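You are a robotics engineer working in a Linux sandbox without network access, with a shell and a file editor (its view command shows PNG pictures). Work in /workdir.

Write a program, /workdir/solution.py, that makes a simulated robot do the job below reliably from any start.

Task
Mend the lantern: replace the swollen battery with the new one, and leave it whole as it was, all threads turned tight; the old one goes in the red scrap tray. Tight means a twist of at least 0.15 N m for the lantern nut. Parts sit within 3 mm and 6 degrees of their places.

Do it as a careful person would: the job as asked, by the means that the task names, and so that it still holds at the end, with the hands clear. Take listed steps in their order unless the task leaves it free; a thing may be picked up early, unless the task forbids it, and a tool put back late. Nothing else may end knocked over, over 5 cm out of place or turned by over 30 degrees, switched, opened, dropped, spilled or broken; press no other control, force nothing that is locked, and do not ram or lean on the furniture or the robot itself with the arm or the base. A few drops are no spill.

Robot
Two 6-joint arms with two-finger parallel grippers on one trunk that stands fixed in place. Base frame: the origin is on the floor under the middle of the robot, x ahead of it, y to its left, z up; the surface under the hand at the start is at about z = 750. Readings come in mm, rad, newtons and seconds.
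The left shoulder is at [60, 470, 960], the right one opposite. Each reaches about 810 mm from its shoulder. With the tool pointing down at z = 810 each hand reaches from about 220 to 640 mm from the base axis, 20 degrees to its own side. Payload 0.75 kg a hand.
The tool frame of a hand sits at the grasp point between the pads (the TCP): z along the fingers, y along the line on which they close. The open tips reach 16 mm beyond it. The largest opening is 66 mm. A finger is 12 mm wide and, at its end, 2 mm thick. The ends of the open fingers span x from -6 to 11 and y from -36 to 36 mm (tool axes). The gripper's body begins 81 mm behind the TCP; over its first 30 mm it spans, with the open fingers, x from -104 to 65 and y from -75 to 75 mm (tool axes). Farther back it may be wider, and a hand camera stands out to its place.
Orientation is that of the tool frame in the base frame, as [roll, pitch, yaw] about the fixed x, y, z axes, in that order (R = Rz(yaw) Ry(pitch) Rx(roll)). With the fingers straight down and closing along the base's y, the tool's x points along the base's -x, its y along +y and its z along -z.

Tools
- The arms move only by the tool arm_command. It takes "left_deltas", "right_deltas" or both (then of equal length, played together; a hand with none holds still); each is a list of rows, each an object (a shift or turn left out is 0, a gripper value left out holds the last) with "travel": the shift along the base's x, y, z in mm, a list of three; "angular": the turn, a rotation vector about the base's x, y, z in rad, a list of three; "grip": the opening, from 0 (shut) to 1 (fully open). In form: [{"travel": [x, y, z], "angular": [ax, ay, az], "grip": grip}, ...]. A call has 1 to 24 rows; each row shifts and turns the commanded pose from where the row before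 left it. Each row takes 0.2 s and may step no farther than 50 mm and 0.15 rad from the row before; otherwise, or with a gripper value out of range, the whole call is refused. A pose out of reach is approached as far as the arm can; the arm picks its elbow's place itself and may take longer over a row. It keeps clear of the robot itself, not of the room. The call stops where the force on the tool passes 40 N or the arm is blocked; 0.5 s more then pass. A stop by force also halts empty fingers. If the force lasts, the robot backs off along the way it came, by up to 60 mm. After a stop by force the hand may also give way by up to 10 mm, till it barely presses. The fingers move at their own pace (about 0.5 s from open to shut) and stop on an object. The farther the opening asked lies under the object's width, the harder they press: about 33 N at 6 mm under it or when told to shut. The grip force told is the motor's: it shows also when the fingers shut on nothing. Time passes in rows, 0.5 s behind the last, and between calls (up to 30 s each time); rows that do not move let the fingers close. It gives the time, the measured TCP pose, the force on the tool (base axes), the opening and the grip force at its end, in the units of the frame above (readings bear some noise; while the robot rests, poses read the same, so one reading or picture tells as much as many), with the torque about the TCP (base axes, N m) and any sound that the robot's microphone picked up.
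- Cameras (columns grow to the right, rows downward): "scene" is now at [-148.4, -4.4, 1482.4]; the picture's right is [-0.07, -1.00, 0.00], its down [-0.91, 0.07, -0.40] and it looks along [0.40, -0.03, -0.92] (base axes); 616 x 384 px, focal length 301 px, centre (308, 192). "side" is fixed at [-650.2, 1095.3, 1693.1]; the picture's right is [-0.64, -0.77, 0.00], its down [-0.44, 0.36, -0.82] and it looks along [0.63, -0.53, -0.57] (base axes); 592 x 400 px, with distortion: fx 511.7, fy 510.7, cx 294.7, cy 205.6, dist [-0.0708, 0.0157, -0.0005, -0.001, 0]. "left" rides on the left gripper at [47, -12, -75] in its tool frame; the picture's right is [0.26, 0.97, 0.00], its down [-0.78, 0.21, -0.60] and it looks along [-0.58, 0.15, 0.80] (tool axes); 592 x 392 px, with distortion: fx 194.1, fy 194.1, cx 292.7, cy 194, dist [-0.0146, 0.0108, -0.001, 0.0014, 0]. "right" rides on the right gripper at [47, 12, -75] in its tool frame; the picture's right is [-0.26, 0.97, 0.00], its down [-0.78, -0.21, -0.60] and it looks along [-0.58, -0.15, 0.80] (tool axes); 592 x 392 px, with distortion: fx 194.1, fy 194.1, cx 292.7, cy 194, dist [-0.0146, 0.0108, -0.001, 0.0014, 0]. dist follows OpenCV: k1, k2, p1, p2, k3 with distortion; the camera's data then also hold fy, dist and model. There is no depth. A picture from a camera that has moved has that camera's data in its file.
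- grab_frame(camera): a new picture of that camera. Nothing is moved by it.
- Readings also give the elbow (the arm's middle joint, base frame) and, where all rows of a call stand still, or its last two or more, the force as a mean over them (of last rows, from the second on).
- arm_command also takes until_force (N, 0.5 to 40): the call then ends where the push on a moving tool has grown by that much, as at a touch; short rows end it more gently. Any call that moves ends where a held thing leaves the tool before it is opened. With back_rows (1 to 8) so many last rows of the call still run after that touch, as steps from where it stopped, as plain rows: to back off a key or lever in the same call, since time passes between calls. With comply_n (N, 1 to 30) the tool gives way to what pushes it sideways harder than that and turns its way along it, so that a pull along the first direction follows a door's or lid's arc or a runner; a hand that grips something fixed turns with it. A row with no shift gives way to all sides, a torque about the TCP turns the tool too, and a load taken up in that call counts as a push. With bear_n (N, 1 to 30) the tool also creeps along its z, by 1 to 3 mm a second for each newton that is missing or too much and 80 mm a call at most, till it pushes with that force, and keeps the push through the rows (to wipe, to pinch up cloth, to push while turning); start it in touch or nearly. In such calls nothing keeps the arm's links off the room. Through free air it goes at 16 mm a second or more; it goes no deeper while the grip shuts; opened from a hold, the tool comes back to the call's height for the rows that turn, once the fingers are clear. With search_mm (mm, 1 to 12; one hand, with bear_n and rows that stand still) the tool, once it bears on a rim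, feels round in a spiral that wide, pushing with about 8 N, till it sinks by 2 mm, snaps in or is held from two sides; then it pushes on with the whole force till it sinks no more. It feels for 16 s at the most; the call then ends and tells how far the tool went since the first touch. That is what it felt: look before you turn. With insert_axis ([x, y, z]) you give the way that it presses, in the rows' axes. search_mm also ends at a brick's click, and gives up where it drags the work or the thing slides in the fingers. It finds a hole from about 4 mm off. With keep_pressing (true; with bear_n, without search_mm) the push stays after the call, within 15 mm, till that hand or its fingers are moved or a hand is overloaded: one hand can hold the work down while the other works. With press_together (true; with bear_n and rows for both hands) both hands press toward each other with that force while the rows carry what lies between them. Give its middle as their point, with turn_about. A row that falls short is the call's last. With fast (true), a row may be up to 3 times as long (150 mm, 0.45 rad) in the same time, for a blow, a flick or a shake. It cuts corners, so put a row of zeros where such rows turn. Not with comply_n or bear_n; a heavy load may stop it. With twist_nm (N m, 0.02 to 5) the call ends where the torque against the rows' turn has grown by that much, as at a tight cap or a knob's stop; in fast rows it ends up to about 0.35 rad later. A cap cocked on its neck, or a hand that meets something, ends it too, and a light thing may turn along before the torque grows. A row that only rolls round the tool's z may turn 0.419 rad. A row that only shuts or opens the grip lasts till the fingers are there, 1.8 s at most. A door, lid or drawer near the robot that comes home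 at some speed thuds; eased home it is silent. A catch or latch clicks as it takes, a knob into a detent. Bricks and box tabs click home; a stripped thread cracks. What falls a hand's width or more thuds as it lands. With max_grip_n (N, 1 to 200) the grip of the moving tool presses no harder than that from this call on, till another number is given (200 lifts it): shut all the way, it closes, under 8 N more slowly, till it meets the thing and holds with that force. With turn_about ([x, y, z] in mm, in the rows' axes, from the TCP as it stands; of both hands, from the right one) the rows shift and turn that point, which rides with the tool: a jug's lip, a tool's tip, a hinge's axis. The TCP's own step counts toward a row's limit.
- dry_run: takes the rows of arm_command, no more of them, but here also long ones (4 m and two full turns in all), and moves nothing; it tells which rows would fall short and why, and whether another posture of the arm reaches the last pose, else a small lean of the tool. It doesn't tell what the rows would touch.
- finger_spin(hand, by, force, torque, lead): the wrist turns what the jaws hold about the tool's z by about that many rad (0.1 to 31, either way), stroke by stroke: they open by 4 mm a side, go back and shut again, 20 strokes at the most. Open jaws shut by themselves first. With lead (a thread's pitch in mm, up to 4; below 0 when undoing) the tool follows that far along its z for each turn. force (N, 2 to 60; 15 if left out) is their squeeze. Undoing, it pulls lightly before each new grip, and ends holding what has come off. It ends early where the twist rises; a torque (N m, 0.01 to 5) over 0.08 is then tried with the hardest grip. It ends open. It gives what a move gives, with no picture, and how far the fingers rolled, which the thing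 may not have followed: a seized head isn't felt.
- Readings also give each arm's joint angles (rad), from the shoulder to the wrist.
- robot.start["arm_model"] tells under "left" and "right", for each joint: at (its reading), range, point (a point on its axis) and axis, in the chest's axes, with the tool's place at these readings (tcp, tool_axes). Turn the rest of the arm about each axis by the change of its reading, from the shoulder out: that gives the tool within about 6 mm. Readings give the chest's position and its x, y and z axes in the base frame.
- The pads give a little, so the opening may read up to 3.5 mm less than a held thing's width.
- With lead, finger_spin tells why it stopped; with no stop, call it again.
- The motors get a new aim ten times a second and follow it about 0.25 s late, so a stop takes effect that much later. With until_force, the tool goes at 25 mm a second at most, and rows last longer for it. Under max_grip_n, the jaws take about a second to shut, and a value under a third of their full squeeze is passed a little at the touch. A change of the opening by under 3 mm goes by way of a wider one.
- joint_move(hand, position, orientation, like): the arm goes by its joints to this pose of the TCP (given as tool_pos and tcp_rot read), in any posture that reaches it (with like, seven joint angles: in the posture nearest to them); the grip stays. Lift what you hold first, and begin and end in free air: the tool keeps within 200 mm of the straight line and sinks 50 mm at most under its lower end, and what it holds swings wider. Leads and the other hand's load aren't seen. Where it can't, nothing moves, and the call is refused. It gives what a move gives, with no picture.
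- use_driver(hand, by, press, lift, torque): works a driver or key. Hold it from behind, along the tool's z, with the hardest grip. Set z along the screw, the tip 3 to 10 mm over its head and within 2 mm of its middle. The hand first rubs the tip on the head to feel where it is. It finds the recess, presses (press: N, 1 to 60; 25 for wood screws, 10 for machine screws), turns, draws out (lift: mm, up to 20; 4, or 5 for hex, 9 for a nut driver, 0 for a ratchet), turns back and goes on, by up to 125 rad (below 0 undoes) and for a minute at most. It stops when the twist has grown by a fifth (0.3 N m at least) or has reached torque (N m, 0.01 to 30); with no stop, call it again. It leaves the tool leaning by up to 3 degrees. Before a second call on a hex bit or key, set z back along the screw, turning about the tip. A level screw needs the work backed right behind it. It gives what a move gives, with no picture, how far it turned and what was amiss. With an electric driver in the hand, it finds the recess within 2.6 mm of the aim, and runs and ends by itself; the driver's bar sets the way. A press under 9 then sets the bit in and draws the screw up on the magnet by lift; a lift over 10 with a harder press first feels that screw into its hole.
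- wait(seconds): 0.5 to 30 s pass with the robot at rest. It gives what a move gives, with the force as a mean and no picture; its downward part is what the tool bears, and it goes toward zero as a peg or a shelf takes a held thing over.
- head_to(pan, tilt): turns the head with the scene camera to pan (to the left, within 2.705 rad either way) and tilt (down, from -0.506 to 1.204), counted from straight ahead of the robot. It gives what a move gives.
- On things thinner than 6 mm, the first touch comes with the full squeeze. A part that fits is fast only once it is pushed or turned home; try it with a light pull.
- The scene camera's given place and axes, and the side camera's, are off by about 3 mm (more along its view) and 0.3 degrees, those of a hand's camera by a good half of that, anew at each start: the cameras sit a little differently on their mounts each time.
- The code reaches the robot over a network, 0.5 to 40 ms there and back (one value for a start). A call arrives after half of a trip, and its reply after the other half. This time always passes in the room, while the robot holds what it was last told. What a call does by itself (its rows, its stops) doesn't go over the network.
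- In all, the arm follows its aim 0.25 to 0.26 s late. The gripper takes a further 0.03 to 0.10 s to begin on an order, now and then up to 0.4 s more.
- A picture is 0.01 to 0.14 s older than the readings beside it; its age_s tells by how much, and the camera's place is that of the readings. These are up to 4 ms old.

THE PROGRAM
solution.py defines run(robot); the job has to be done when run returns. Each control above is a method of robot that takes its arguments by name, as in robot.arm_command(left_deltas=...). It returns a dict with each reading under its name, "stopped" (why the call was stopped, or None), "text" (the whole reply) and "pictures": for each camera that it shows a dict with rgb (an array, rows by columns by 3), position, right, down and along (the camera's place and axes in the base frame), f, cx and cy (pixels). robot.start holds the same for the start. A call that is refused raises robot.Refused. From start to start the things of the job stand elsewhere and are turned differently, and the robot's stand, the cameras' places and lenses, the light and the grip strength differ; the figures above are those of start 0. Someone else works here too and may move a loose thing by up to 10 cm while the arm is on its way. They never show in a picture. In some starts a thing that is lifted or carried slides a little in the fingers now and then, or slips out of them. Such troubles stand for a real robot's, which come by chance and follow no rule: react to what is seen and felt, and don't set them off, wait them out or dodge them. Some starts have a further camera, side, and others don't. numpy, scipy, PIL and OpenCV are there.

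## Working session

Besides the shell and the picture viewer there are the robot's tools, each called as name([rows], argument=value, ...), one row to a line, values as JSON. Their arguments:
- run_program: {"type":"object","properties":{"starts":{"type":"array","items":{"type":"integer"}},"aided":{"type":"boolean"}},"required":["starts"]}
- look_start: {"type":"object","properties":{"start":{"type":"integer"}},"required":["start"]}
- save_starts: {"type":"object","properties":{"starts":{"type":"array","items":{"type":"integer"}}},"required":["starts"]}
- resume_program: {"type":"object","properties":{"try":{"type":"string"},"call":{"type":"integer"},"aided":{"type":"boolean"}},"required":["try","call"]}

Start 0 reads:
time: 0.0
left_tool_pos: [369.2, 464.0, 1101.8]
left_tcp_rot: [3.14, -0.009, 3.142]
left_force: [-0.6, 0.2, 0.3]
left_wrist_torque: [0.01, -0.02, 0.01]
left_finger_gap: 66.0
left_gripper_force: 0.0
left_joint angles: [0.019, -0.152, 0.0, 1.602, -0.002, 1.7, 0.017]
left_elbow: [73.0, 470.0, 1265.8]
right_tool_pos: [290.2, 3.6, 1042.1]
right_tcp_rot: [-3.131, -0.005, -3.14]
right_force: [-1.6, -1.8, -0.1]
right_wrist_torque: [0.04, -0.02, 0.0]
right_finger_gap: 66.0
right_gripper_force: 0.0
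right_joint angles: [1.119, 0.74, 0.0, 0.489, 0.0, 1.925, 1.115]
right_elbow: [168.1, -248.8, 1141.1]
chest position: [0.0, 0.1, 960.2]
chest axes: [[1.0, 0.0, 0.0], [0.0, 1.0, 0.0], [0.0, 0.0, 1.0]]
head pan, tilt: [-0.075, 1.161]
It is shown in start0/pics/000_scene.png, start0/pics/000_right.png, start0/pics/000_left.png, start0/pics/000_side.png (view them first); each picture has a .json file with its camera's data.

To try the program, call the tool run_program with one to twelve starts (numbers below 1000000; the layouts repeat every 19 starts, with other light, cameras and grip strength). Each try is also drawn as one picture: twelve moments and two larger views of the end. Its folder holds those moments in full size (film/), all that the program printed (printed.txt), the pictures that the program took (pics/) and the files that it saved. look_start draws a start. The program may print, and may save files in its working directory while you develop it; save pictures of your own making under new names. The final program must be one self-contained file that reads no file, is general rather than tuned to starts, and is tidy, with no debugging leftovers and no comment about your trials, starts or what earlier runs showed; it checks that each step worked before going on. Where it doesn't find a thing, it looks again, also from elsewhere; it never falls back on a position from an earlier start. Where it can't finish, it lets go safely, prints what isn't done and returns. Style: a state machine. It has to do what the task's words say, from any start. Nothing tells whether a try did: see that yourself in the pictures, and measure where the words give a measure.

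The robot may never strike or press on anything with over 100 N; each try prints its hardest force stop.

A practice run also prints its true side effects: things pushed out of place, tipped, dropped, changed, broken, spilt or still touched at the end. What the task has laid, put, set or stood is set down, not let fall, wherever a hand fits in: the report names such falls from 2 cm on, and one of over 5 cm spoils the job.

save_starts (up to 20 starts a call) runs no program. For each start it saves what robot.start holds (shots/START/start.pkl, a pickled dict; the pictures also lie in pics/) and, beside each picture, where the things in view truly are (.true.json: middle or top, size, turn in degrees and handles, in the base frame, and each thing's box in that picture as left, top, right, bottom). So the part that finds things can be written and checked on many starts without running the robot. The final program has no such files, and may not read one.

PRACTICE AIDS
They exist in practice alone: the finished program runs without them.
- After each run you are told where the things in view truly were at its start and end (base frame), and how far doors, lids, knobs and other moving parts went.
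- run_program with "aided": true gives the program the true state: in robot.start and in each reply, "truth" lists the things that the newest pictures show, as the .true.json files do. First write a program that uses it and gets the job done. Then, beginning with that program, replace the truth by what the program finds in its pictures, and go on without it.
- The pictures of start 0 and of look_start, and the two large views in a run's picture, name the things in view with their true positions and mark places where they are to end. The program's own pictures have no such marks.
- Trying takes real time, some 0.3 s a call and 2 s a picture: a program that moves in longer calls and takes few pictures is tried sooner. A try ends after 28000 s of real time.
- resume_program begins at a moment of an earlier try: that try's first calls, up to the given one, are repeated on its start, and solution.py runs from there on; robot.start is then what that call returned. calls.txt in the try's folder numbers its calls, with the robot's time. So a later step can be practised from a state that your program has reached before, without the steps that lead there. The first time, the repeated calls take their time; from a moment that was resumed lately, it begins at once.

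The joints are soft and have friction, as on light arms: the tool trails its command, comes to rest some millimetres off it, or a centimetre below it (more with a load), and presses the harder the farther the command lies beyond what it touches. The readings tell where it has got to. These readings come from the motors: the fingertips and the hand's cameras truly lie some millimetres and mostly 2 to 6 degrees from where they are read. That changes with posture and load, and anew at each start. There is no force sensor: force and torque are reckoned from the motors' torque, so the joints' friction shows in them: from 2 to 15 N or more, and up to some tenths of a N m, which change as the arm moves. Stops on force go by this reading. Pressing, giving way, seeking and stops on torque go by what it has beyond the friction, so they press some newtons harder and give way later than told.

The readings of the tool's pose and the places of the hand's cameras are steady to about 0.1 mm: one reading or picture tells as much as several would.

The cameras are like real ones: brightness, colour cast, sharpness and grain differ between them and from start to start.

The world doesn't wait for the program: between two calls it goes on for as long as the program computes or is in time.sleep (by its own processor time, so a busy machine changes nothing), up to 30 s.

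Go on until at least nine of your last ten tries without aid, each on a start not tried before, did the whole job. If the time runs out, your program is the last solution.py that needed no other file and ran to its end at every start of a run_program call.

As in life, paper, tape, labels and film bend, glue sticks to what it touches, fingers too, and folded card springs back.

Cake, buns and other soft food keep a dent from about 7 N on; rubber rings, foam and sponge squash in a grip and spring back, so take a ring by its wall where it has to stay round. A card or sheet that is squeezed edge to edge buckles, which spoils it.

```bash
cd /workdir; ls -laR . | head -50; for f in start0/pics/*.json; do echo $f; cat $f; echo; done; nproc; free -g; python3 -V; pip list 2>/dev/null
```

```text
.:
total 16
drwxr-xr-x  4 agent agent 4096 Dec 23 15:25 .
drwxr-xr-x 22 root  root  4096 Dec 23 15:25 ..
drwxr-xr-x  2 agent agent 4096 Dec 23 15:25 pics
drwxr-xr-x  3 agent agent 4096 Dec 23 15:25 start0

./pics:
total 8
drwxr-xr-x 2 agent agent 4096 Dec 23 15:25 .
drwxr-xr-x 4 agent agent 4096 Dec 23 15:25 ..

./start0:
total 12
drwxr-xr-x 3 agent agent 4096 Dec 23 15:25 .
drwxr-xr-x 4 agent agent 4096 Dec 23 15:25 ..
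drwxr-xr-x 2 agent agent 4096 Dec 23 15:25 pics

./start0/pics:
total 1352
drwxr-xr-x 2 agent agent   4096 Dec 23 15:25 .
drwxr-xr-x 3 agent agent   4096 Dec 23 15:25 ..
-rw-r--r-- 1 agent agent    273 Jan  1  1970 000_left.json
-rw-r--r-- 1 agent agent 324948 Jan  1  1970 000_left.png
-rw-r--r-- 1 agent agent    273 Jan  1  1970 000_right.json
-rw-r--r-- 1 agent agent 335699 Jan  1  1970 000_right.png
-rw-r--r-- 1 agent agent    196 Jan  1  1970 000_scene.json
-rw-r--r-- 1 agent agent 351698 Jan  1  1970 000_scene.png
-rw-r--r-- 1 agent agent    277 Jan  1  1970 000_side.json
-rw-r--r-- 1 agent agent 340097 Jan  1  1970 000_side.png
start0/pics/000_left.json
{"position": [321.5, 451.7, 1177.8], "right": [-0.2547, 0.967, 0.0023], "down": [0.7791, 0.2038, 0.5928], "along": [0.5727, 0.1527, -0.8054], "f": 194.1, "cx": 292.7, "cy": 194.0, "fy": 194.1, "dist": [-0.0146, 0.0108, -0.001, 0.0014, 0], "model": "radial", "age_s": 0.029}
start0/pics/000_right.json
{"position": [243.3, 16.7, 1118.2], "right": [0.2555, 0.9668, -0.012], "down": [0.777, -0.1979, 0.5977], "along": [0.5753, -0.1621, -0.8017], "f": 194.1, "cx": 292.7, "cy": 194.0, "fy": 194.1, "dist": [-0.0146, 0.0108, -0.001, 0.0014, 0], "model": "radial", "age_s": 0.036}
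start0/pics/000_scene.json
{"position": [-148.4, -4.4, 1482.4], "right": [-0.0744, -0.9972, 0.0], "down": [-0.9147, 0.0683, -0.3982], "along": [0.3971, -0.0296, -0.9173], "f": 300.6, "cx": 308.0, "cy": 192.0, "age_s": 0.03}
start0/pics/000_side.json
{"position": [-650.2, 1095.3, 1693.1], "right": [-0.6404, -0.768, 0.0], "down": [-0.4375, 0.3648, -0.8219], "along": [0.6312, -0.5263, -0.5696], "f": 511.7, "cx": 294.7, "cy": 205.6, "fy": 510.7, "dist": [-0.0708, 0.0157, -0.0005, -0.001, 0], "model": "radial", "age_s": 0.051}
2
               total        used        free      shared  buff/cache   available
Mem:               3           0           3           0           0           3
Swap:              0           0           0
Python 3.13.15
```

View /workdir/start0/pics/000_scene.png

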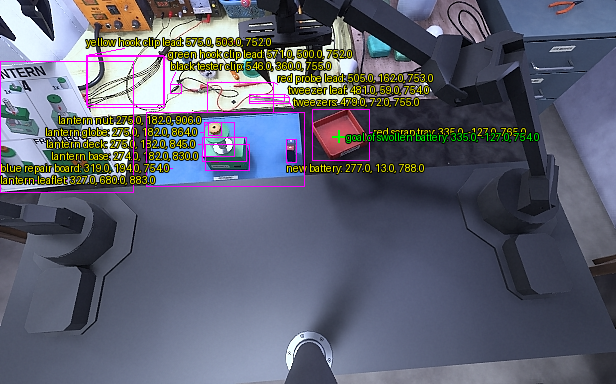

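View /workdir/start0/pics/000_right.png

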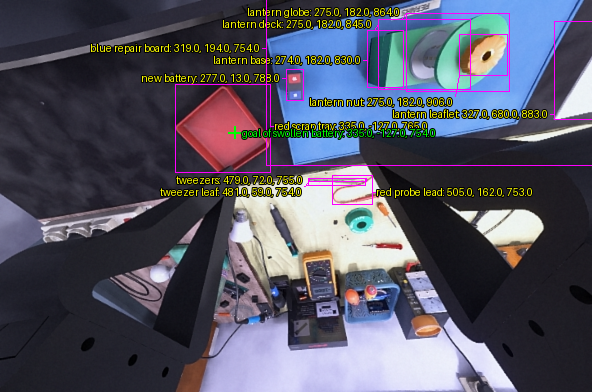

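View /workdir/start0/pics/000_left.png

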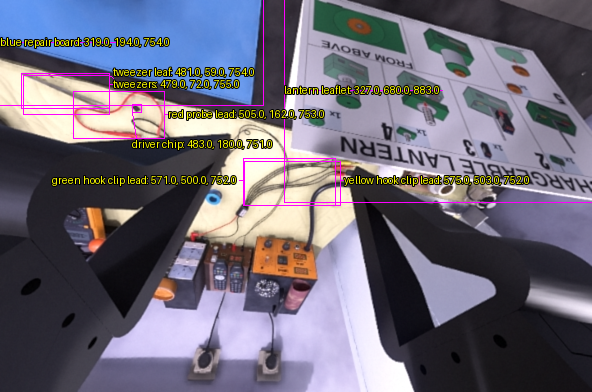

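View /workdir/start0/pics/000_side.png

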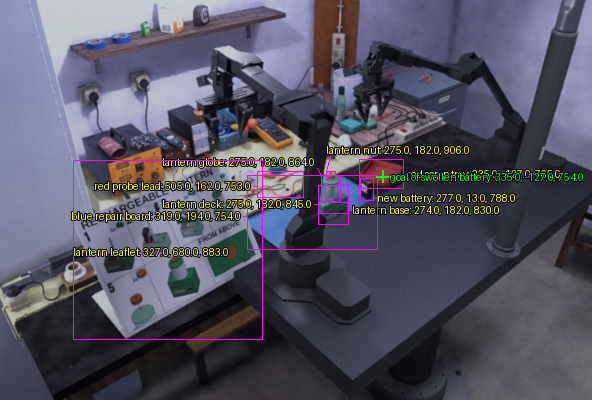

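save_starts(starts=[0,1,2,3,4,5,6,7,8,9,10,11,12,13,14,15,16,17,18])

```text
shots/0: start.pkl, pics/000_scene.true.json, pics/000_right.true.json, pics/000_left.true.json, pics/000_side.true.json
shots/1: start.pkl, pics/000_scene.true.json, pics/000_right.true.json, pics/000_left.true.json, pics/000_side.true.json
shots/2: start.pkl, pics/000_scene.true.json, pics/000_right.true.json, pics/000_left.true.json, pics/000_side.true.json
shots/3: start.pkl, pics/000_scene.true.json, pics/000_right.true.json, pics/000_left.true.json, pics/000_side.true.json
shots/4: start.pkl, pics/000_scene.true.json, pics/000_right.true.json, pics/000_left.true.json, pics/000_side.true.json
shots/5: start.pkl, pics/000_scene.true.json, pics/000_right.true.json, pics/000_left.true.json, pics/000_side.true.json
shots/6: start.pkl, pics/000_scene.true.json, pics/000_right.true.json, pics/000_left.true.json, pics/000_side.true.json
shots/7: start.pkl, pics/000_scene.true.json, pics/000_right.true.json, pics/000_left.true.json, pics/000_side.true.json
shots/8: start.pkl, pics/000_scene.true.json, pics/000_right.true.json, pics/000_left.true.json, pics/000_side.true.json
shots/9: start.pkl, pics/000_scene.true.json, pics/000_right.true.json, pics/000_left.true.json, pics/000_side.true.json
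shots/10: start.pkl, pics/000_scene.true.json, pics/000_right.true.json, pics/000_left.true.json, pics/000_side.true.json
shots/11: start.pkl, pics/000_scene.true.json, pics/000_right.true.json, pics/000_left.true.json, pics/000_side.true.json
shots/12: start.pkl, pics/000_scene.true.json, pics/000_right.true.json, pics/000_left.true.json, pics/000_side.true.json
shots/13: start.pkl, pics/000_scene.true.json, pics/000_right.true.json, pics/000_left.true.json, pics/000_side.true.json
shots/14: start.pkl, pics/000_scene.true.json, pics/000_right.true.json, pics/000_left.true.json, pics/000_side.true.json
shots/15: start.pkl, pics/000_scene.true.json, pics/000_right.true.json, pics/000_left.true.json, pics/000_side.true.json
shots/16: start.pkl, pics/000_scene.true.json, pics/000_right.true.json, pics/000_left.true.json, pics/000_side.true.json
shots/17: start.pkl, pics/000_scene.true.json, pics/000_right.true.json, pics/000_left.true.json, pics/000_side.true.json
shots/18: start.pkl, pics/000_scene.true.json, pics/000_right.true.json, pics/000_left.true.json, pics/000_side.true.json
```

```bash
cd /workdir; ls -R shots/0; for f in shots/0/pics/*.true.json; do echo $f; cat $f; echo; done; python3 -c "
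import pickle
d=pickle.load(open('shots/0/start.pkl','rb'))
for k,v in d.items():
    if k=='pictures':
        for c,p in v.items(): print(c,{a:(b if a!='rgb' else b.shape) for a,b in p.items()})
    else: print(k,v)
"
```

```text
shots/0:
pics
start.pkl

shots/0/pics:
000_left.json
000_left.png
000_left.true.json
000_right.json
000_right.png
000_right.true.json
000_scene.json
000_scene.png
000_scene.true.json
000_side.json
000_side.png
000_side.true.json
shots/0/pics/000_left.true.json
{"time_s": 0.0, "things": [{"name": "lantern base", "centre": [274.0, 182.0, 830.0], "size": [100.0, 60.0, 149.0], "yaw": -94.0, "tilt": 0, "foot_top_z": [756.0, 905.0]}, {"name": "new battery", "centre": [277.0, 13.0, 788.0], "size": [22.0, 34.0, 64.0], "yaw": -97.0, "tilt": 0, "foot_top_z": [756.0, 820.0]}, {"name": "lantern deck", "centre": [275.0, 182.0, 845.0], "size": [100.0, 58.0, 78.0], "yaw": -94.0, "tilt": 0, "foot_top_z": [806.0, 884.0]}, {"name": "lantern globe", "centre": [275.0, 182.0, 864.0], "size": [58.0, 58.0, 68.0], "yaw": -94.0, "tilt": 0, "foot_top_z": [830.0, 898.0]}, {"name": "lantern nut", "centre": [275.0, 182.0, 906.0], "size": [28.0, 28.0, 16.0], "yaw": -94.0, "tilt": 0, "foot_top_z": [898.0, 914.0]}, {"name": "red scrap tray inside", "top": [335.0, -127.0, 754.0], "size": [110.0, 110.0], "yaw": -68.0}, {"name": "red scrap tray", "centre": [335.0, -127.0, 765.0], "size": [120.0, 120.0, 30.0], "yaw": -68.0, "tilt": 0, "foot_top_z": [750.0, 780.0]}, {"name": "blue repair board", "centre": [319.0, 194.0, 754.0], "size": [420.0, 210.0, 9.0], "yaw": -90.0, "tilt": 0, "foot_top_z": [750.0, 759.0], "box": [-33, -23, 263, 105]}, {"name": "lantern leaflet", "centre": [327.0, 680.0, 883.0], "size": [420.0, 193.0, 265.0], "yaw": -88.0, "tilt": 0, "foot_top_z": [750.0, 1015.0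], "box": [284, -25, 622, 202]}, {"name": "tweezers", "centre": [479.0, 72.0, 755.0], "size": [125.0, 6.0, 10.0], "yaw": 76.0, "tilt": 0, "foot_top_z": [750.0, 760.0], "box": [21, 73, 109, 108]}, {"name": "tweezer leaf", "centre": [481.0, 59.0, 754.0], "moves": "turns", "axis": [0.0, 0.0, 1.0], "pivot": [467.0, 11.0, 754.0], "now": -0.0, "shut_open": [0.0, 4.0], "box": [23, 75, 109, 114]}, {"name": "driver chip", "centre": [483.0, 180.0, 751.0], "size": [11.0, 11.0, 3.0], "yaw": -50.0, "tilt": 0, "foot_top_z": [750.0, 753.0], "box": [132, 104, 141, 112]}, {"name": "red probe lead", "centre": [505.0, 162.0, 753.0], "corners": [[542.0, 66.0, 752.0], [545.0, 262.0, 754.0], [455.0, 214.0, 752.0], [517.0, 64.0, 752.0]], "top_z": 759.0, "box": [73, 91, 164, 138]}, {"name": "black tester clip", "centre": [546.0, 360.0, 755.0], "size": [43.0, 13.0, 9.0], "yaw": -56.0, "tilt": 0, "foot_top_z": [750.0, 759.0]}, {"name": "green hook clip lead", "centre": [571.0, 500.0, 752.0], "corners": [[686.0, 413.0, 755.0], [493.0, 627.0, 755.0], [493.0, 627.0, 755.0], [686.0, 413.0, 755.0]], "top_z": 755.0, "box": [243, 158, 335, 205]}, {"name": "yellow hook clip lead", "centre": [575.0, 503.0, 752.0], "corners": [[687.0, 416.0, 755.0], [504.0, 629.0, 755.0], [504.0, 629.0, 755.0], [687.0, 416.0, 755.0]], "top_z": 755.0, "box": [244, 161, 340, 205]}]}
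shots/0/pics/000_right.true.json
{"time_s": 0.0, "things": [{"name": "lantern base", "centre": [274.0, 182.0, 830.0], "size": [100.0, 60.0, 149.0], "yaw": -94.0, "tilt": 0, "foot_top_z": [756.0, 905.0], "box": [367, 30, 403, 87]}, {"name": "new battery", "centre": [277.0, 13.0, 788.0], "size": [22.0, 34.0, 64.0], "yaw": -97.0, "tilt": 0, "foot_top_z": [756.0, 820.0], "box": [286, 69, 303, 100]}, {"name": "lantern deck", "centre": [275.0, 182.0, 845.0], "size": [100.0, 58.0, 78.0], "yaw": -94.0, "tilt": 0, "foot_top_z": [806.0, 884.0], "box": [378, 19, 470, 89]}, {"name": "lantern globe", "centre": [275.0, 182.0, 864.0], "size": [58.0, 58.0, 68.0], "yaw": -94.0, "tilt": 0, "foot_top_z": [830.0, 898.0], "box": [406, 13, 509, 91]}, {"name": "lantern nut", "centre": [275.0, 182.0, 906.0], "size": [28.0, 28.0, 16.0], "yaw": -94.0, "tilt": 0, "foot_top_z": [898.0, 914.0], "box": [459, 34, 507, 75]}, {"name": "red scrap tray inside", "top": [335.0, -127.0, 754.0], "size": [110.0, 110.0], "yaw": -68.0}, {"name": "red scrap tray", "centre": [335.0, -127.0, 765.0], "size": [120.0, 120.0, 30.0], "yaw": -68.0, "tilt": 0, "foot_top_z": [750.0, 780.0], "box": [175, 84, 270, 172]}, {"name": "blue repair board", "centre": [319.0, 194.0, 754.0], "size": [420.0, 210.0, 9.0], "yaw": -90.0, "tilt": 0, "foot_top_z": [750.0, 759.0], "box": [266, -21, 596, 165]}, {"name": "lantern leaflet", "centre": [327.0, 680.0, 883.0], "size": [420.0, 193.0, 265.0], "yaw": -88.0, "tilt": 0, "foot_top_z": [750.0, 1015.0], "box": [554, 21, 616, 119]}, {"name": "tweezers", "centre": [479.0, 72.0, 755.0], "size": [125.0, 6.0, 10.0], "yaw": 76.0, "tilt": 0, "foot_top_z": [750.0, 760.0], "box": [309, 178, 366, 181]}, {"name": "tweezer leaf", "centre": [481.0, 59.0, 754.0], "moves": "turns", "axis": [0.0, 0.0, 1.0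], "pivot": [467.0, 11.0, 754.0], "now": -0.0, "shut_open": [0.0, 4.0], "box": [308, 178, 365, 185]}, {"name": "driver chip", "centre": [483.0, 180.0, 751.0], "size": [11.0, 11.0, 3.0], "yaw": -50.0, "tilt": 0, "foot_top_z": [750.0, 753.0]}, {"name": "red probe lead", "centre": [505.0, 162.0, 753.0], "corners": [[542.0, 66.0, 752.0], [545.0, 262.0, 754.0], [455.0, 214.0, 752.0], [517.0, 64.0, 752.0]], "top_z": 759.0, "box": [332, 175, 372, 204]}, {"name": "black tester clip", "centre": [546.0, 360.0, 755.0], "size": [43.0, 13.0, 9.0], "yaw": -56.0, "tilt": 0, "foot_top_z": [750.0, 759.0]}, {"name": "green hook clip lead", "centre": [571.0, 500.0, 752.0], "corners": [[686.0, 413.0, 755.0], [493.0, 627.0, 755.0], [493.0, 627.0, 755.0], [686.0, 413.0, 755.0]], "top_z": 755.0}, {"name": "yellow hook clip lead", "centre": [575.0, 503.0, 752.0], "corners": [[687.0, 416.0, 755.0], [504.0, 629.0, 755.0], [504.0, 629.0, 755.0], [687.0, 416.0, 755.0]], "top_z": 755.0}]}
shots/0/pics/000_scene.true.json
{"time_s": 0.0, "things": [{"name": "lantern base", "centre": [274.0, 182.0, 830.0], "size": [100.0, 60.0, 149.0], "yaw": -94.0, "tilt": 0, "foot_top_z": [756.0, 905.0], "box": [205, 144, 249, 170]}, {"name": "new battery", "centre": [277.0, 13.0, 788.0], "size": [22.0, 34.0, 64.0], "yaw": -97.0, "tilt": 0, "foot_top_z": [756.0, 820.0], "box": [286, 139, 296, 162]}, {"name": "lantern deck", "centre": [275.0, 182.0, 845.0], "size": [100.0, 58.0, 78.0], "yaw": -94.0, "tilt": 0, "foot_top_z": [806.0, 884.0], "box": [202, 137, 246, 161]}, {"name": "lantern globe", "centre": [275.0, 182.0, 864.0], "size": [58.0, 58.0, 68.0], "yaw": -94.0, "tilt": 0, "foot_top_z": [830.0, 898.0], "box": [204, 122, 234, 156]}, {"name": "lantern nut", "centre": [275.0, 182.0, 906.0], "size": [28.0, 28.0, 16.0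], "yaw": -94.0, "tilt": 0, "foot_top_z": [898.0, 914.0], "box": [208, 122, 221, 135]}, {"name": "red scrap tray inside", "top": [335.0, -127.0, 754.0], "size": [110.0, 110.0], "yaw": -68.0}, {"name": "red scrap tray", "centre": [335.0, -127.0, 765.0], "size": [120.0, 120.0, 30.0], "yaw": -68.0, "tilt": 0, "foot_top_z": [750.0, 780.0], "box": [312, 109, 369, 160]}, {"name": "blue repair board", "centre": [319.0, 194.0, 754.0], "size": [420.0, 210.0, 9.0], "yaw": -90.0, "tilt": 0, "foot_top_z": [750.0, 759.0], "box": [146, 112, 304, 186]}, {"name": "lantern leaflet", "centre": [327.0, 680.0, 883.0], "size": [420.0, 193.0, 265.0], "yaw": -88.0, "tilt": 0, "foot_top_z": [750.0, 1015.0], "box": [0, 61, 133, 192]}, {"name": "tweezers", "centre": [479.0, 72.0, 755.0], "size": [125.0, 6.0, 10.0], "yaw": 76.0, "tilt": 0, "foot_top_z": [750.0, 760.0], "box": [249, 97, 289, 103]}, {"name": "tweezer leaf", "centre": [481.0, 59.0, 754.0], "moves": "turns", "axis": [0.0, 0.0, 1.0], "pivot": [467.0, 11.0, 754.0], "now": -0.0, "shut_open": [0.0, 4.0], "box": [249, 94, 284, 101]}, {"name": "driver chip", "centre": [483.0, 180.0, 751.0], "size": [11.0, 11.0, 3.0], "yaw": -50.0, "tilt": 0, "foot_top_z": [750.0, 753.0]}, {"name": "red probe lead", "centre": [505.0, 162.0, 753.0], "corners": [[542.0, 66.0, 752.0], [545.0, 262.0, 754.0], [455.0, 214.0, 752.0], [517.0, 64.0, 752.0]], "top_z": 759.0, "box": [207, 82, 273, 112]}, {"name": "black tester clip", "centre": [546.0, 360.0, 755.0], "size": [43.0, 13.0, 9.0], "yaw": -56.0, "tilt": 0, "foot_top_z": [750.0, 759.0], "box": [170, 84, 181, 93]}, {"name": "green hook clip lead", "centre": [571.0, 500.0, 752.0], "corners": [[686.0, 413.0, 755.0], [493.0, 627.0, 755.0], [493.0, 627.0, 755.0], [686.0, 413.0, 755.0]], "top_z": 755.0, "box": [87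, 56, 164, 107]}, {"name": "yellow hook clip lead", "centre": [575.0, 503.0, 752.0], "corners": [[687.0, 416.0, 755.0], [504.0, 629.0, 755.0], [504.0, 629.0, 755.0], [687.0, 416.0, 755.0]], "top_z": 755.0, "box": [86, 55, 163, 104]}]}
shots/0/pics/000_side.true.json
{"time_s": 0.0, "things": [{"name": "lantern base", "centre": [274.0, 182.0, 830.0], "size": [100.0, 60.0, 149.0], "yaw": -94.0, "tilt": 0, "foot_top_z": [756.0, 905.0], "box": [318, 202, 348, 224]}, {"name": "new battery", "centre": [277.0, 13.0, 788.0], "size": [22.0, 34.0, 64.0], "yaw": -97.0, "tilt": 0, "foot_top_z": [756.0, 820.0], "box": [360, 178, 373, 200]}, {"name": "lantern deck", "centre": [275.0, 182.0, 845.0], "size": [100.0, 58.0, 78.0], "yaw": -94.0, "tilt": 0, "foot_top_z": [806.0, 884.0], "box": [318, 185, 348, 213]}, {"name": "lantern globe", "centre": [275.0, 182.0, 864.0], "size": [58.0, 58.0, 68.0], "yaw": -94.0, "tilt": 0, "foot_top_z": [830.0, 898.0], "box": [321, 175, 340, 201]}, {"name": "lantern nut", "centre": [275.0, 182.0, 906.0], "size": [28.0, 28.0, 16.0], "yaw": -94.0, "tilt": 0, "foot_top_z": [898.0, 914.0], "box": [326, 171, 335, 179]}, {"name": "red scrap tray inside", "top": [335.0, -127.0, 754.0], "size": [110.0, 110.0], "yaw": -68.0}, {"name": "red scrap tray", "centre": [335.0, -127.0, 765.0], "size": [120.0, 120.0, 30.0], "yaw": -68.0, "tilt": 0, "foot_top_z": [750.0, 780.0], "box": [359, 159, 403, 188]}, {"name": "blue repair board", "centre": [319.0, 194.0, 754.0], "size": [420.0, 210.0, 9.0], "yaw": -90.0, "tilt": 0, "foot_top_z": [750.0, 759.0], "box": [247, 175, 377, 249]}, {"name": "lantern leaflet", "centre": [327.0, 680.0, 883.0], "size": [420.0, 193.0, 265.0], "yaw": -88.0, "tilt": 0, "foot_top_z": [750.0, 1015.0], "box": [73, 160, 262, 339]}, {"name": "tweezers",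 "centre": [479.0, 72.0, 755.0], "size": [125.0, 6.0, 10.0], "yaw": 76.0, "tilt": 0, "foot_top_z": [750.0, 760.0]}, {"name": "tweezer leaf", "centre": [481.0, 59.0, 754.0], "moves": "turns", "axis": [0.0, 0.0, 1.0], "pivot": [467.0, 11.0, 754.0], "now": -0.0, "shut_open": [0.0, 4.0]}, {"name": "driver chip", "centre": [483.0, 180.0, 751.0], "size": [11.0, 11.0, 3.0], "yaw": -50.0, "tilt": 0, "foot_top_z": [750.0, 753.0]}, {"name": "red probe lead", "centre": [505.0, 162.0, 753.0], "corners": [[542.0, 66.0, 752.0], [545.0, 262.0, 754.0], [455.0, 214.0, 752.0], [517.0, 64.0, 752.0]], "top_z": 759.0, "box": [257, 171, 303, 197]}, {"name": "black tester clip", "centre": [546.0, 360.0, 755.0], "size": [43.0, 13.0, 9.0], "yaw": -56.0, "tilt": 0, "foot_top_z": [750.0, 759.0]}, {"name": "green hook clip lead", "centre": [571.0, 500.0, 752.0], "corners": [[686.0, 413.0, 755.0], [493.0, 627.0, 755.0], [493.0, 627.0, 755.0], [686.0, 413.0, 755.0]], "top_z": 755.0}, {"name": "yellow hook clip lead", "centre": [575.0, 503.0, 752.0], "corners": [[687.0, 416.0, 755.0], [504.0, 629.0, 755.0], [504.0, 629.0, 755.0], [687.0, 416.0, 755.0]], "top_z": 755.0}]}
stopped None
text time: 0.0
left_tool_pos: [369.2, 464.0, 1101.8]
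left_tcp_rot: [3.14, -0.009, 3.142]
left_force: [-0.6, 0.2, 0.3]
left_wrist_torque: [0.01, -0.02, 0.01]
left_finger_gap: 66.0
left_gripper_force: 0.0
left_joint angles: [0.019, -0.152, 0.0, 1.602, -0.002, 1.7, 0.017]
left_elbow: [73.0, 470.0, 1265.8]
right_tool_pos: [290.2, 3.6, 1042.1]
right_tcp_rot: [-3.131, -0.005, -3.14]
right_force: [-1.6, -1.8, -0.1]
right_wrist_torque: [0.04, -0.02, 0.0]
right_finger_gap: 66.0
right_gripper_force: 0.0
right_joint angles: [1.119, 0.74, 0.0, 0.489, 0.0, 1.925, 1.115]
right_elbow: [168.1, -248.8, 1141.1]
chest position: [0.0, 0.1, 960.2]
chest axes: [[1.0, 0.0, 0.0], [0.0, 1.0, 0.0], [0.0, 0.0, 1.0]]
head pan, tilt: [-0.075, 1.161]
time 0.0
left_tool_pos [369.2, 464.0, 1101.8]
left_tcp_rot [3.14, -0.009, 3.142]
left_force [-0.6, 0.2, 0.3]
left_wrist_torque [0.01, -0.02, 0.01]
left_finger_gap 66.0
left_gripper_force 0.0
left_joint angles [0.019, -0.152, 0.0, 1.602, -0.002, 1.7, 0.017]
left_elbow [73.0, 470.0, 1265.8]
right_tool_pos [290.2, 3.6, 1042.1]
right_tcp_rot [-3.131, -0.005, -3.14]
right_force [-1.6, -1.8, -0.1]
right_wrist_torque [0.04, -0.02, 0.0]
right_finger_gap 66.0
right_gripper_force 0.0
right_joint angles [1.119, 0.74, 0.0, 0.489, 0.0, 1.925, 1.115]
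right_elbow [168.1, -248.8, 1141.1]
chest position [0.0, 0.1, 960.2]
chest axes [[1.0, 0.0, 0.0], [0.0, 1.0, 0.0], [0.0, 0.0, 1.0]]
head pan, tilt [-0.075, 1.161]
scene {'position': array([-148.4,   -4.4, 1482.4]), 'right': array([-0.0744, -0.9972,  0.    ]), 'down': array([-0.9147,  0.0683, -0.3982]), 'along': array([ 0.3971, -0.0296, -0.9173]), 'f': 300.6, 'cx': 308.0, 'cy': 192.0, 'age_s': 0.03, 'rgb': (384, 616, 3)}
right {'position': array([ 243.3,   16.7, 1118.2]), 'right': array([ 0.2555,  0.9668, -0.012 ]), 'down': array([ 0.777 , -0.1979,  0.5977]), 'along': array([ 0.5753, -0.1621, -0.8017]), 'f': 194.1, 'cx': 292.7, 'cy': 194.0, 'fy': 194.1, 'dist': array([-0.0146,  0.0108, -0.001 ,  0.0014,  0.    ]), 'model': 'radial', 'age_s': 0.036, 'rgb': (392, 592, 3)}
left {'position': array([ 321.5,  451.7, 1177.8]), 'right': array([-0.2547,  0.967 ,  0.0023]), 'down': array([0.7791, 0.2038, 0.5928]), 'along': array([ 0.5727,  0.1527, -0.8054]), 'f': 194.1, 'cx': 292.7, 'cy': 194.0, 'fy': 194.1, 'dist': array([-0.0146,  0.0108, -0.001 ,  0.0014,  0.    ]), 'model': 'radial', 'age_s': 0.029, 'rgb': (392, 592, 3)}
side {'position': array([-650.2, 1095.3, 1693.1]), 'right': array([-0.6404, -0.768 ,  0.    ]), 'down': array([-0.4375,  0.3648, -0.8219]), 'along': array([ 0.6312, -0.5263, -0.5696]), 'f': 511.7, 'cx': 294.7, 'cy': 205.6, 'fy': 510.7, 'dist': array([-0.0708,  0.0157, -0.0005, -0.001 ,  0.    ]), 'model': 'radial', 'age_s': 0.051, 'rgb': (400, 592, 3)}
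arm_model {'left': {'at': [0.01937, -0.15237, 0.0, 1.60308, -0.00157, 1.6996, 0.01798], 'range': [[-3.05433, 3.05433], [-1.81514, 1.22173], [0.0, 0.0], [0.03491, 3.10669], [-3.05433, 3.05433], [-1.8326, 2.19911], [-3.05433, 3.05433]], 'point': [[60.0, 470.0, -48.1], [60.0, 470.0, 0.0], [60.0, 470.0, 0.0], [73.3, 469.7, 305.6], [271.8, 465.9, 329.5], [371.1, 464.0, 341.5], [370.2, 464.1, 236.8]], 'axis': [[0.0, 0.0, -1.0], [0.0194, 0.9998, 0.0], [0.0, 0.0, 0.0], [0.0194, 0.9998, 0.0], [-0.9926, 0.0192, -0.1198], [0.0192, 0.9998, 0.0015], [0.0087, -0.0017, 1.0]], 'slides': [False, False, False, False, False, False, False], 'tcp': [369.4, 464.3, 141.8], 'tool_axes': [[-1.0, 0.0005, 0.0079], [0.0005, 1.0, 0.0017], [-0.0079, 0.0017, -1.0]]}, 'right': {'at': [1.11841, 0.74002, 0.0, 0.48922, 0.0, 1.92475, 1.11614], 'range': [[-3.05433, 3.05433], [-1.81514, 1.22173], [0.0, 0.0], [0.03491, 3.10669], [-3.05433, 3.05433], [-1.8326, 2.19911], [-3.05433, 3.05433]], 'point': [[60.0, -470.0, -48.0], [60.0, -470.0, 0.0], [60.0, -470.0, 0.0], [167.7, -248.5, 181.4], [250.0, -79.0, 248.4], [291.2, 5.7, 281.9], [290.7, 4.5, 177.1]], 'axis': [[0.0, 0.0, 1.0], [-0.8994, 0.4372, 0.0], [0.0, 0.0, 0.0], [-0.8994, 0.4372, 0.0], [0.4119, 0.8474, 0.3349], [-0.8994, 0.4372, 0.0], [-0.0054, -0.0111, -0.9999]], 'slides': [False, False, False, False, False, False, False], 'tcp': [290.2, 3.5, 82.1], 'tool_axes': [[-1.0, -0.0014, 0.0046], [-0.0014, 0.9999, -0.0111], [-0.0046, -0.0111, -0.9999]]}}
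```

```bash
cd /workdir; mkdir -p v; cat > tools.py <<'E'
import numpy as np, cv2, json, pickle, glob, os
from PIL import Image
def crop(path, box, s, out):
    im=Image.open(path).convert('RGB').crop(box); im=im.resize((im.width*s,im.height*s),Image.LANCZOS); im.save(out)
def sheet(paths, cols, out, box=None, s=1, label=True):
    ims=[]
    for p in paths:
        im=Image.open(p).convert('RGB') if isinstance(p,str) else Image.fromarray(p)
        if box: im=im.crop(box)
        if s!=1: im=im.resize((int(im.width*s),int(im.height*s)),Image.LANCZOS)
        a=np.array(im)
        if label and isinstance(p,str): cv2.putText(a,'/'.join(p.split('/')[-3:]).replace('/pics',''),(3,12),0,0.42,(255,255,0),1)
        ims.append(a)
    w=max(i.shape[1] for i in ims);h=max(i.shape[0] for i in ims)
    rows=(len(ims)+cols-1)//cols
    S=np.zeros((rows*h,cols*w,3),np.uint8)
    for k,i in enumerate(ims): S[k//cols*h:k//cols*h+i.shape[0],k%cols*w:k%cols*w+i.shape[1]]=i
    Image.fromarray(S).save(out)
E
python3 -c "
from tools import *
crop('shots/0/pics/000_left.png',(280,0,592,210),4,'v/a.png')
Image.open('v/a.png').rotate(180).save('v/a.png')
crop('shots/0/pics/000_side.png',(60,140,420,350),4,'v/b.png')
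crop('shots/0/pics/000_right.png',(160,0,592,200),3,'v/c.png')
for s in range(19):
    T={}
    for f in glob.glob(f'shots/{s}/pics/*.true.json'):
        for t in json.load(open(f))['things']: T[t['name']]=t
    d=pickle.load(open(f'shots/{s}/start.pkl','rb'))
    print(s, list(d['pictures']), d['left_tool_pos'],d['right_tool_pos'],d['head pan, tilt'],d['chest position'])
    for n in ['lantern base','lantern nut','new battery','red scrap tray','blue repair board','lantern leaflet']:
        if n in T: print('   ',n,T[n]['centre'],T[n]['size'],T[n]['yaw'])
    print('   ',[n for n in T if not any(k in n for k in ['lantern','battery','red scrap','blue rep'])])
"
```

```text
0 ['scene', 'right', 'left', 'side'] [369.2, 464.0, 1101.8] [290.2, 3.6, 1042.1] [-0.075, 1.161] [0.0, 0.1, 960.2]
    lantern base [274.0, 182.0, 830.0] [100.0, 60.0, 149.0] -94.0
    lantern nut [275.0, 182.0, 906.0] [28.0, 28.0, 16.0] -94.0
    new battery [277.0, 13.0, 788.0] [22.0, 34.0, 64.0] -97.0
    red scrap tray [335.0, -127.0, 765.0] [120.0, 120.0, 30.0] -68.0
    blue repair board [319.0, 194.0, 754.0] [420.0, 210.0, 9.0] -90.0
    lantern leaflet [327.0, 680.0, 883.0] [420.0, 193.0, 265.0] -88.0
    ['tweezers', 'tweezer leaf', 'driver chip', 'red probe lead', 'black tester clip', 'green hook clip lead', 'yellow hook clip lead']
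1 ['scene', 'right', 'left', 'side'] [351.3, 227.7, 1043.8] [274.0, -95.6, 1105.6] [-0.26, 0.866] [0.0, -0.1, 960.1]
    lantern base [310.0, 65.0, 830.0] [100.0, 60.0, 149.0] -45.0
    lantern nut [310.0, 66.0, 906.0] [28.0, 28.0, 16.0] -45.0
    new battery [395.0, 107.0, 788.0] [22.0, 34.0, 64.0] 89.0
    blue repair board [326.0, 54.0, 754.0] [420.0, 210.0, 9.0] -87.0
    lantern leaflet [319.0, 501.0, 883.0] [420.0, 193.0, 265.0] -92.0
    ['black tester clip', 'red tester clip', 'red probe plug', 'black probe lead', 'black probe plug', 'driver chip', 'faulty led board', 'green hook clip lead']
2 ['scene', 'right', 'left', 'side'] [368.2, 317.5, 1111.2] [289.9, -12.8, 1041.3] [0.211, 0.923] [-0.1, 0.1, 960.1]
    lantern base [352.0, 116.0, 830.0] [100.0, 60.0, 149.0] -62.0
    lantern nut [353.0, 117.0, 906.0] [28.0, 28.0, 16.0] -62.0
    new battery [365.0, 225.0, 788.0] [22.0, 34.0, 64.0] -45.0
    red scrap tray [377.0, -139.0, 765.0] [120.0, 120.0, 30.0] -97.0
    blue repair board [328.0, 162.0, 754.0] [420.0, 210.0, 9.0] -87.0
    ['tweezers', 'tweezer leaf', 'driver chip', 'red probe lead', 'black tester clip', 'red tester clip', 'red test probe', 'red probe plug']
3 ['scene', 'right', 'left', 'side'] [292.0, 201.0, 1128.0] [280.3, -74.0, 1064.0] [-0.276, 0.798] [0.1, 0.0, 960.1]
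    lantern base [495.0, 166.0, 830.0] [100.0, 60.0, 149.0] -85.0
    lantern nut [496.0, 166.0, 906.0] [28.0, 28.0, 16.0] -85.0
    new battery [511.0, 54.0, 788.0] [22.0, 34.0, 64.0] -35.0
    red scrap tray [464.0, -284.0, 765.0] [120.0, 120.0, 30.0] -66.0
    blue repair board [452.0, 48.0, 754.0] [420.0, 210.0, 9.0] -90.0
    []
4 ['scene', 'right', 'left', 'side'] [336.7, 110.1, 1042.4] [322.0, -147.4, 1043.6] [0.003, 0.831] [0.1, -0.1, 959.9]
    lantern base [330.0, 60.0, 830.0] [100.0, 60.0, 149.0] -65.0
    lantern nut [331.0, 60.0, 906.0] [28.0, 28.0, 16.0] -65.0
    new battery [335.0, -122.0, 788.0] [22.0, 34.0, 64.0] 84.0
    red scrap tray [370.0, -286.0, 765.0] [120.0, 120.0, 30.0] -109.0
    blue repair board [360.0, 34.0, 754.0] [420.0, 210.0, 9.0] -88.0
    ['tweezers', 'tweezer leaf', 'driver chip', 'red probe lead', 'red tester clip', 'black probe lead', 'red probe plug', 'black tester clip']
5 ['scene', 'right', 'left', 'side'] [363.0, 379.4, 1140.2] [396.0, -471.1, 1036.5] [0.23, 1.021] [-0.1, 0.1, 960.2]
    lantern base [302.0, 188.0, 830.0] [100.0, 60.0, 149.0] -40.0
    lantern nut [303.0, 188.0, 906.0] [28.0, 28.0, 16.0] -40.0
    new battery [385.0, 80.0, 788.0] [22.0, 34.0, 64.0] 72.0
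    ['short stand iron plug', 'iron strip switch', 'spring stand iron plug', 'worn green sponge', 'spring stand iron cord', 'bottle cap', 'teal sponge', 'empty bulb housing', 'short stand iron cord', 'spare led board']
6 ['scene', 'right', 'left', 'side'] [275.0, 91.4, 1082.1] [265.9, -116.0, 1070.5] [-0.136, 1.019] [-0.0, -0.0, 960.0]
    lantern base [335.0, 29.0, 830.0] [100.0, 60.0, 149.0] -81.0
    lantern nut [336.0, 30.0, 906.0] [28.0, 28.0, 16.0] -81.0
    new battery [458.0, 102.0, 788.0] [22.0, 34.0, 64.0] -54.0
    red scrap tray [442.0, -274.0, 765.0] [120.0, 120.0, 30.0] -91.0
    blue repair board [380.0, 50.0, 754.0] [420.0, 210.0, 9.0] -90.0
    ['tweezers', 'tweezer leaf', 'driver chip', 'red probe lead']
7 ['scene', 'right', 'left', 'side'] [435.3, 329.3, 1043.8] [289.2, -13.8, 1042.0] [0.014, 0.962] [0.2, -0.2, 960.1]
    lantern base [366.0, 134.0, 830.0] [100.0, 60.0, 149.0] -82.0
    lantern nut [367.0, 134.0, 906.0] [28.0, 28.0, 16.0] -82.0
    new battery [497.0, 258.0, 788.0] [22.0, 34.0, 64.0] 24.0
    red scrap tray [475.0, -197.0, 765.0] [120.0, 120.0, 30.0] -82.0
    blue repair board [419.0, 145.0, 754.0] [420.0, 210.0, 9.0] -91.0
    lantern leaflet [414.0, 630.0, 883.0] [420.0, 193.0, 265.0] -93.0
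    ['black tester clip', 'red tester clip', 'red probe plug', 'black probe lead', 'black probe plug', 'driver chip', 'faulty led board']
8 ['scene', 'right', 'left', 'side'] [276.2, 314.4, 1145.5] [289.8, 8.5, 1041.2] [0.176, 1.115] [-0.2, 0.0, 960.1]
    lantern base [366.0, 276.0, 830.0] [100.0, 60.0, 149.0] -72.0
    lantern nut [367.0, 276.0, 906.0] [28.0, 28.0, 16.0] -72.0
    new battery [402.0, -22.0, 788.0] [22.0, 34.0, 64.0] 50.0
    red scrap tray [292.0, -165.0, 765.0] [120.0, 120.0, 30.0] -102.0
    blue repair board [329.0, 154.0, 754.0] [420.0, 210.0, 9.0] -87.0
    ['tweezers', 'tweezer leaf', 'red probe lead', 'red test probe', 'amber screwdriver', 'thread seal tape spool', 'desoldering pump', 'black probe lead']
9 ['scene', 'right', 'left', 'side'] [327.5, 135.6, 1042.8] [326.9, -135.8, 1042.9] [-0.11, 0.93] [0.1, 0.1, 960.1]
    lantern base [402.0, 46.0, 830.0] [100.0, 60.0, 149.0] -56.0
    lantern nut [403.0, 46.0, 906.0] [28.0, 28.0, 16.0] -56.0
    new battery [368.0, -116.0, 788.0] [22.0, 34.0, 64.0] 0.0
    red scrap tray [443.0, -321.0, 765.0] [120.0, 120.0, 30.0] -74.0
    blue repair board [425.0, 4.0, 754.0] [420.0, 210.0, 9.0] -90.0
    lantern leaflet [428.0, 474.0, 883.0] [420.0, 193.0, 265.0] -88.0
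    ['tweezers', 'tweezer leaf', 'driver chip', 'red probe lead', 'red tester clip', 'black tester clip', 'red test probe']
10 ['scene', 'right', 'left', 'side'] [325.6, 140.0, 1043.3] [363.5, -207.7, 1043.8] [-0.323, 1.079] [0.0, 0.0, 960.0]
    lantern base [330.0, 28.0, 830.0] [100.0, 60.0, 149.0] -55.0
    lantern nut [331.0, 28.0, 906.0] [28.0, 28.0, 16.0] -55.0
    new battery [338.0, -113.0, 788.0] [22.0, 34.0, 64.0] -135.0
    red scrap tray [284.0, -285.0, 765.0] [120.0, 120.0, 30.0] -80.0
    blue repair board [334.0, 59.0, 754.0] [420.0, 210.0, 9.0] -89.0
    ['tweezers', 'tweezer leaf', 'driver chip', 'empty bulb housing', 'red tester clip', 'red probe plug', 'black probe lead', 'red probe lead']
11 ['scene', 'right', 'left', 'side'] [281.1, 215.6, 1145.5] [335.5, -113.5, 1042.6] [0.267, 0.977] [0.2, 0.0, 960.1]
    lantern base [406.0, 86.0, 830.0] [100.0, 60.0, 149.0] -83.0
    lantern nut [407.0, 87.0, 906.0] [28.0, 28.0, 16.0] -83.0
    new battery [304.0, 155.0, 788.0] [22.0, 34.0, 64.0] -103.0
    red scrap tray [358.0, -193.0, 765.0] [120.0, 120.0, 30.0] -95.0
    blue repair board [366.0, 139.0, 754.0] [420.0, 210.0, 9.0] -86.0
    ['tweezers', 'tweezer leaf', 'empty bulb housing', 'desoldering pump', 'red probe lead', 'red test probe']
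12 ['scene', 'right', 'left', 'side'] [296.5, 194.9, 1106.3] [278.2, -81.7, 1091.9] [0.246, 1.025] [0.2, 0.0, 960.0]
    lantern base [487.0, 114.0, 830.0] [100.0, 60.0, 149.0] -81.0
    lantern nut [488.0, 114.0, 906.0] [28.0, 28.0, 16.0] -81.0
    new battery [524.0, 262.0, 788.0] [22.0, 34.0, 64.0] -149.0
    red scrap tray [522.0, -200.0, 765.0] [120.0, 120.0, 30.0] -84.0
    blue repair board [480.0, 147.0, 754.0] [420.0, 210.0, 9.0] -92.0
    []
13 ['scene', 'right', 'left', 'side'] [260.5, 127.2, 1095.0] [332.2, -123.2, 1042.8] [-0.328, 1.14] [0.1, 0.2, 960.2]
    lantern base [315.0, 81.0, 830.0] [100.0, 60.0, 149.0] -141.0
    lantern nut [316.0, 80.0, 906.0] [28.0, 28.0, 16.0] -141.0
    new battery [307.0, -29.0, 788.0] [22.0, 34.0, 64.0] -66.0
    red scrap tray [394.0, -203.0, 765.0] [120.0, 120.0, 30.0] -97.0
    blue repair board [323.0, 117.0, 754.0] [420.0, 210.0, 9.0] -90.0
    ['tweezers', 'tweezer leaf', 'empty bulb housing', 'red probe lead', 'driver chip', 'desoldering pump', 'red test probe', 'bridge rectifier']
14 ['scene', 'right', 'left', 'side'] [314.2, 164.5, 1077.2] [323.7, -144.2, 1043.1] [-0.326, 1.051] [-0.1, -0.0, 960.0]
    lantern base [457.0, 59.0, 830.0] [100.0, 60.0, 149.0] -99.0
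    lantern nut [458.0, 59.0, 906.0] [28.0, 28.0, 16.0] -99.0
    new battery [462.0, -61.0, 788.0] [22.0, 34.0, 64.0] 97.0
    red scrap tray [448.0, -250.0, 765.0] [120.0, 120.0, 30.0] -106.0
    blue repair board [463.0, 55.0, 754.0] [420.0, 210.0, 9.0] -93.0
    lantern leaflet [456.0, 505.0, 883.0] [420.0, 193.0, 265.0] -93.0
    ['tweezers', 'tweezer leaf']
15 ['scene', 'right', 'left', 'side'] [286.3, 209.2, 1136.0] [339.0, -102.4, 1042.4] [0.01, 1.028] [-0.0, -0.1, 960.0]
    lantern base [357.0, 118.0, 830.0] [100.0, 60.0, 149.0] -75.0
    lantern nut [358.0, 118.0, 906.0] [28.0, 28.0, 16.0] -75.0
    new battery [333.0, -15.0, 788.0] [22.0, 34.0, 64.0] -118.0
    red scrap tray [447.0, -163.0, 765.0] [120.0, 120.0, 30.0] -85.0
    blue repair board [366.0, 152.0, 754.0] [420.0, 210.0, 9.0] -90.0
    ['tweezers', 'empty bulb housing', 'desoldering pump', 'red probe lead', 'red test probe', 'bridge rectifier']
16 ['scene', 'right', 'left', 'side'] [263.3, 121.0, 1106.6] [368.4, -198.8, 1044.3] [-0.428, 0.901] [-0.0, 0.2, 960.0]
    lantern base [312.0, 57.0, 830.0] [100.0, 60.0, 149.0] -117.0
    lantern nut [313.0, 57.0, 906.0] [28.0, 28.0, 16.0] -117.0
    new battery [356.0, -103.0, 788.0] [22.0, 34.0, 64.0] -79.0
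    red scrap tray [334.0, -334.0, 765.0] [120.0, 120.0, 30.0] -69.0
    blue repair board [317.0, -2.0, 754.0] [420.0, 210.0, 9.0] -89.0
    ['tweezers', 'tweezer leaf', 'red probe lead', 'red test probe', 'desoldering pump', 'empty bulb housing', 'bridge rectifier', 'thread seal tape spool']
17 ['scene', 'right', 'left', 'side'] [299.7, 292.9, 1144.4] [395.9, -469.4, 1036.6] [0.374, 1.021] [-0.0, -0.0, 960.0]
    lantern base [341.0, 246.0, 830.0] [100.0, 60.0, 149.0] -112.0
    lantern nut [342.0, 245.0, 906.0] [28.0, 28.0, 16.0] -112.0
    new battery [367.0, 24.0, 789.0] [22.0, 34.0, 64.0] -15.0
    blue repair board [353.0, 210.0, 754.0] [420.0, 210.0, 9.0] -90.0
    ['short stand iron plug', 'spring stand iron plug', 'iron strip switch', 'spring stand iron cord', 'worn green sponge', 'short stand iron cord', 'flux brush', 'spare led board', 'bottle cap']
18 ['scene', 'right', 'left', 'side'] [307.8, 284.3, 1128.1] [288.0, -33.3, 1041.6] [0.293, 1.157] [-0.1, -0.1, 960.0]
    lantern base [297.0, 112.0, 830.0] [100.0, 60.0, 149.0] -113.0
    lantern nut [298.0, 111.0, 906.0] [28.0, 28.0, 16.0] -113.0
    new battery [318.0, 221.0, 788.0] [22.0, 34.0, 64.0] 108.0
    red scrap tray [403.0, -157.0, 765.0] [120.0, 120.0, 30.0] -86.0
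    blue repair board [322.0, 155.0, 754.0] [420.0, 210.0, 9.0] -88.0
    lantern leaflet [316.0, 598.0, 883.0] [420.0, 193.0, 265.0] -91.0
    ['tweezers', 'tweezer leaf', 'driver chip', 'red probe lead', 'red test probe', 'empty bulb housing', 'desoldering pump']
```

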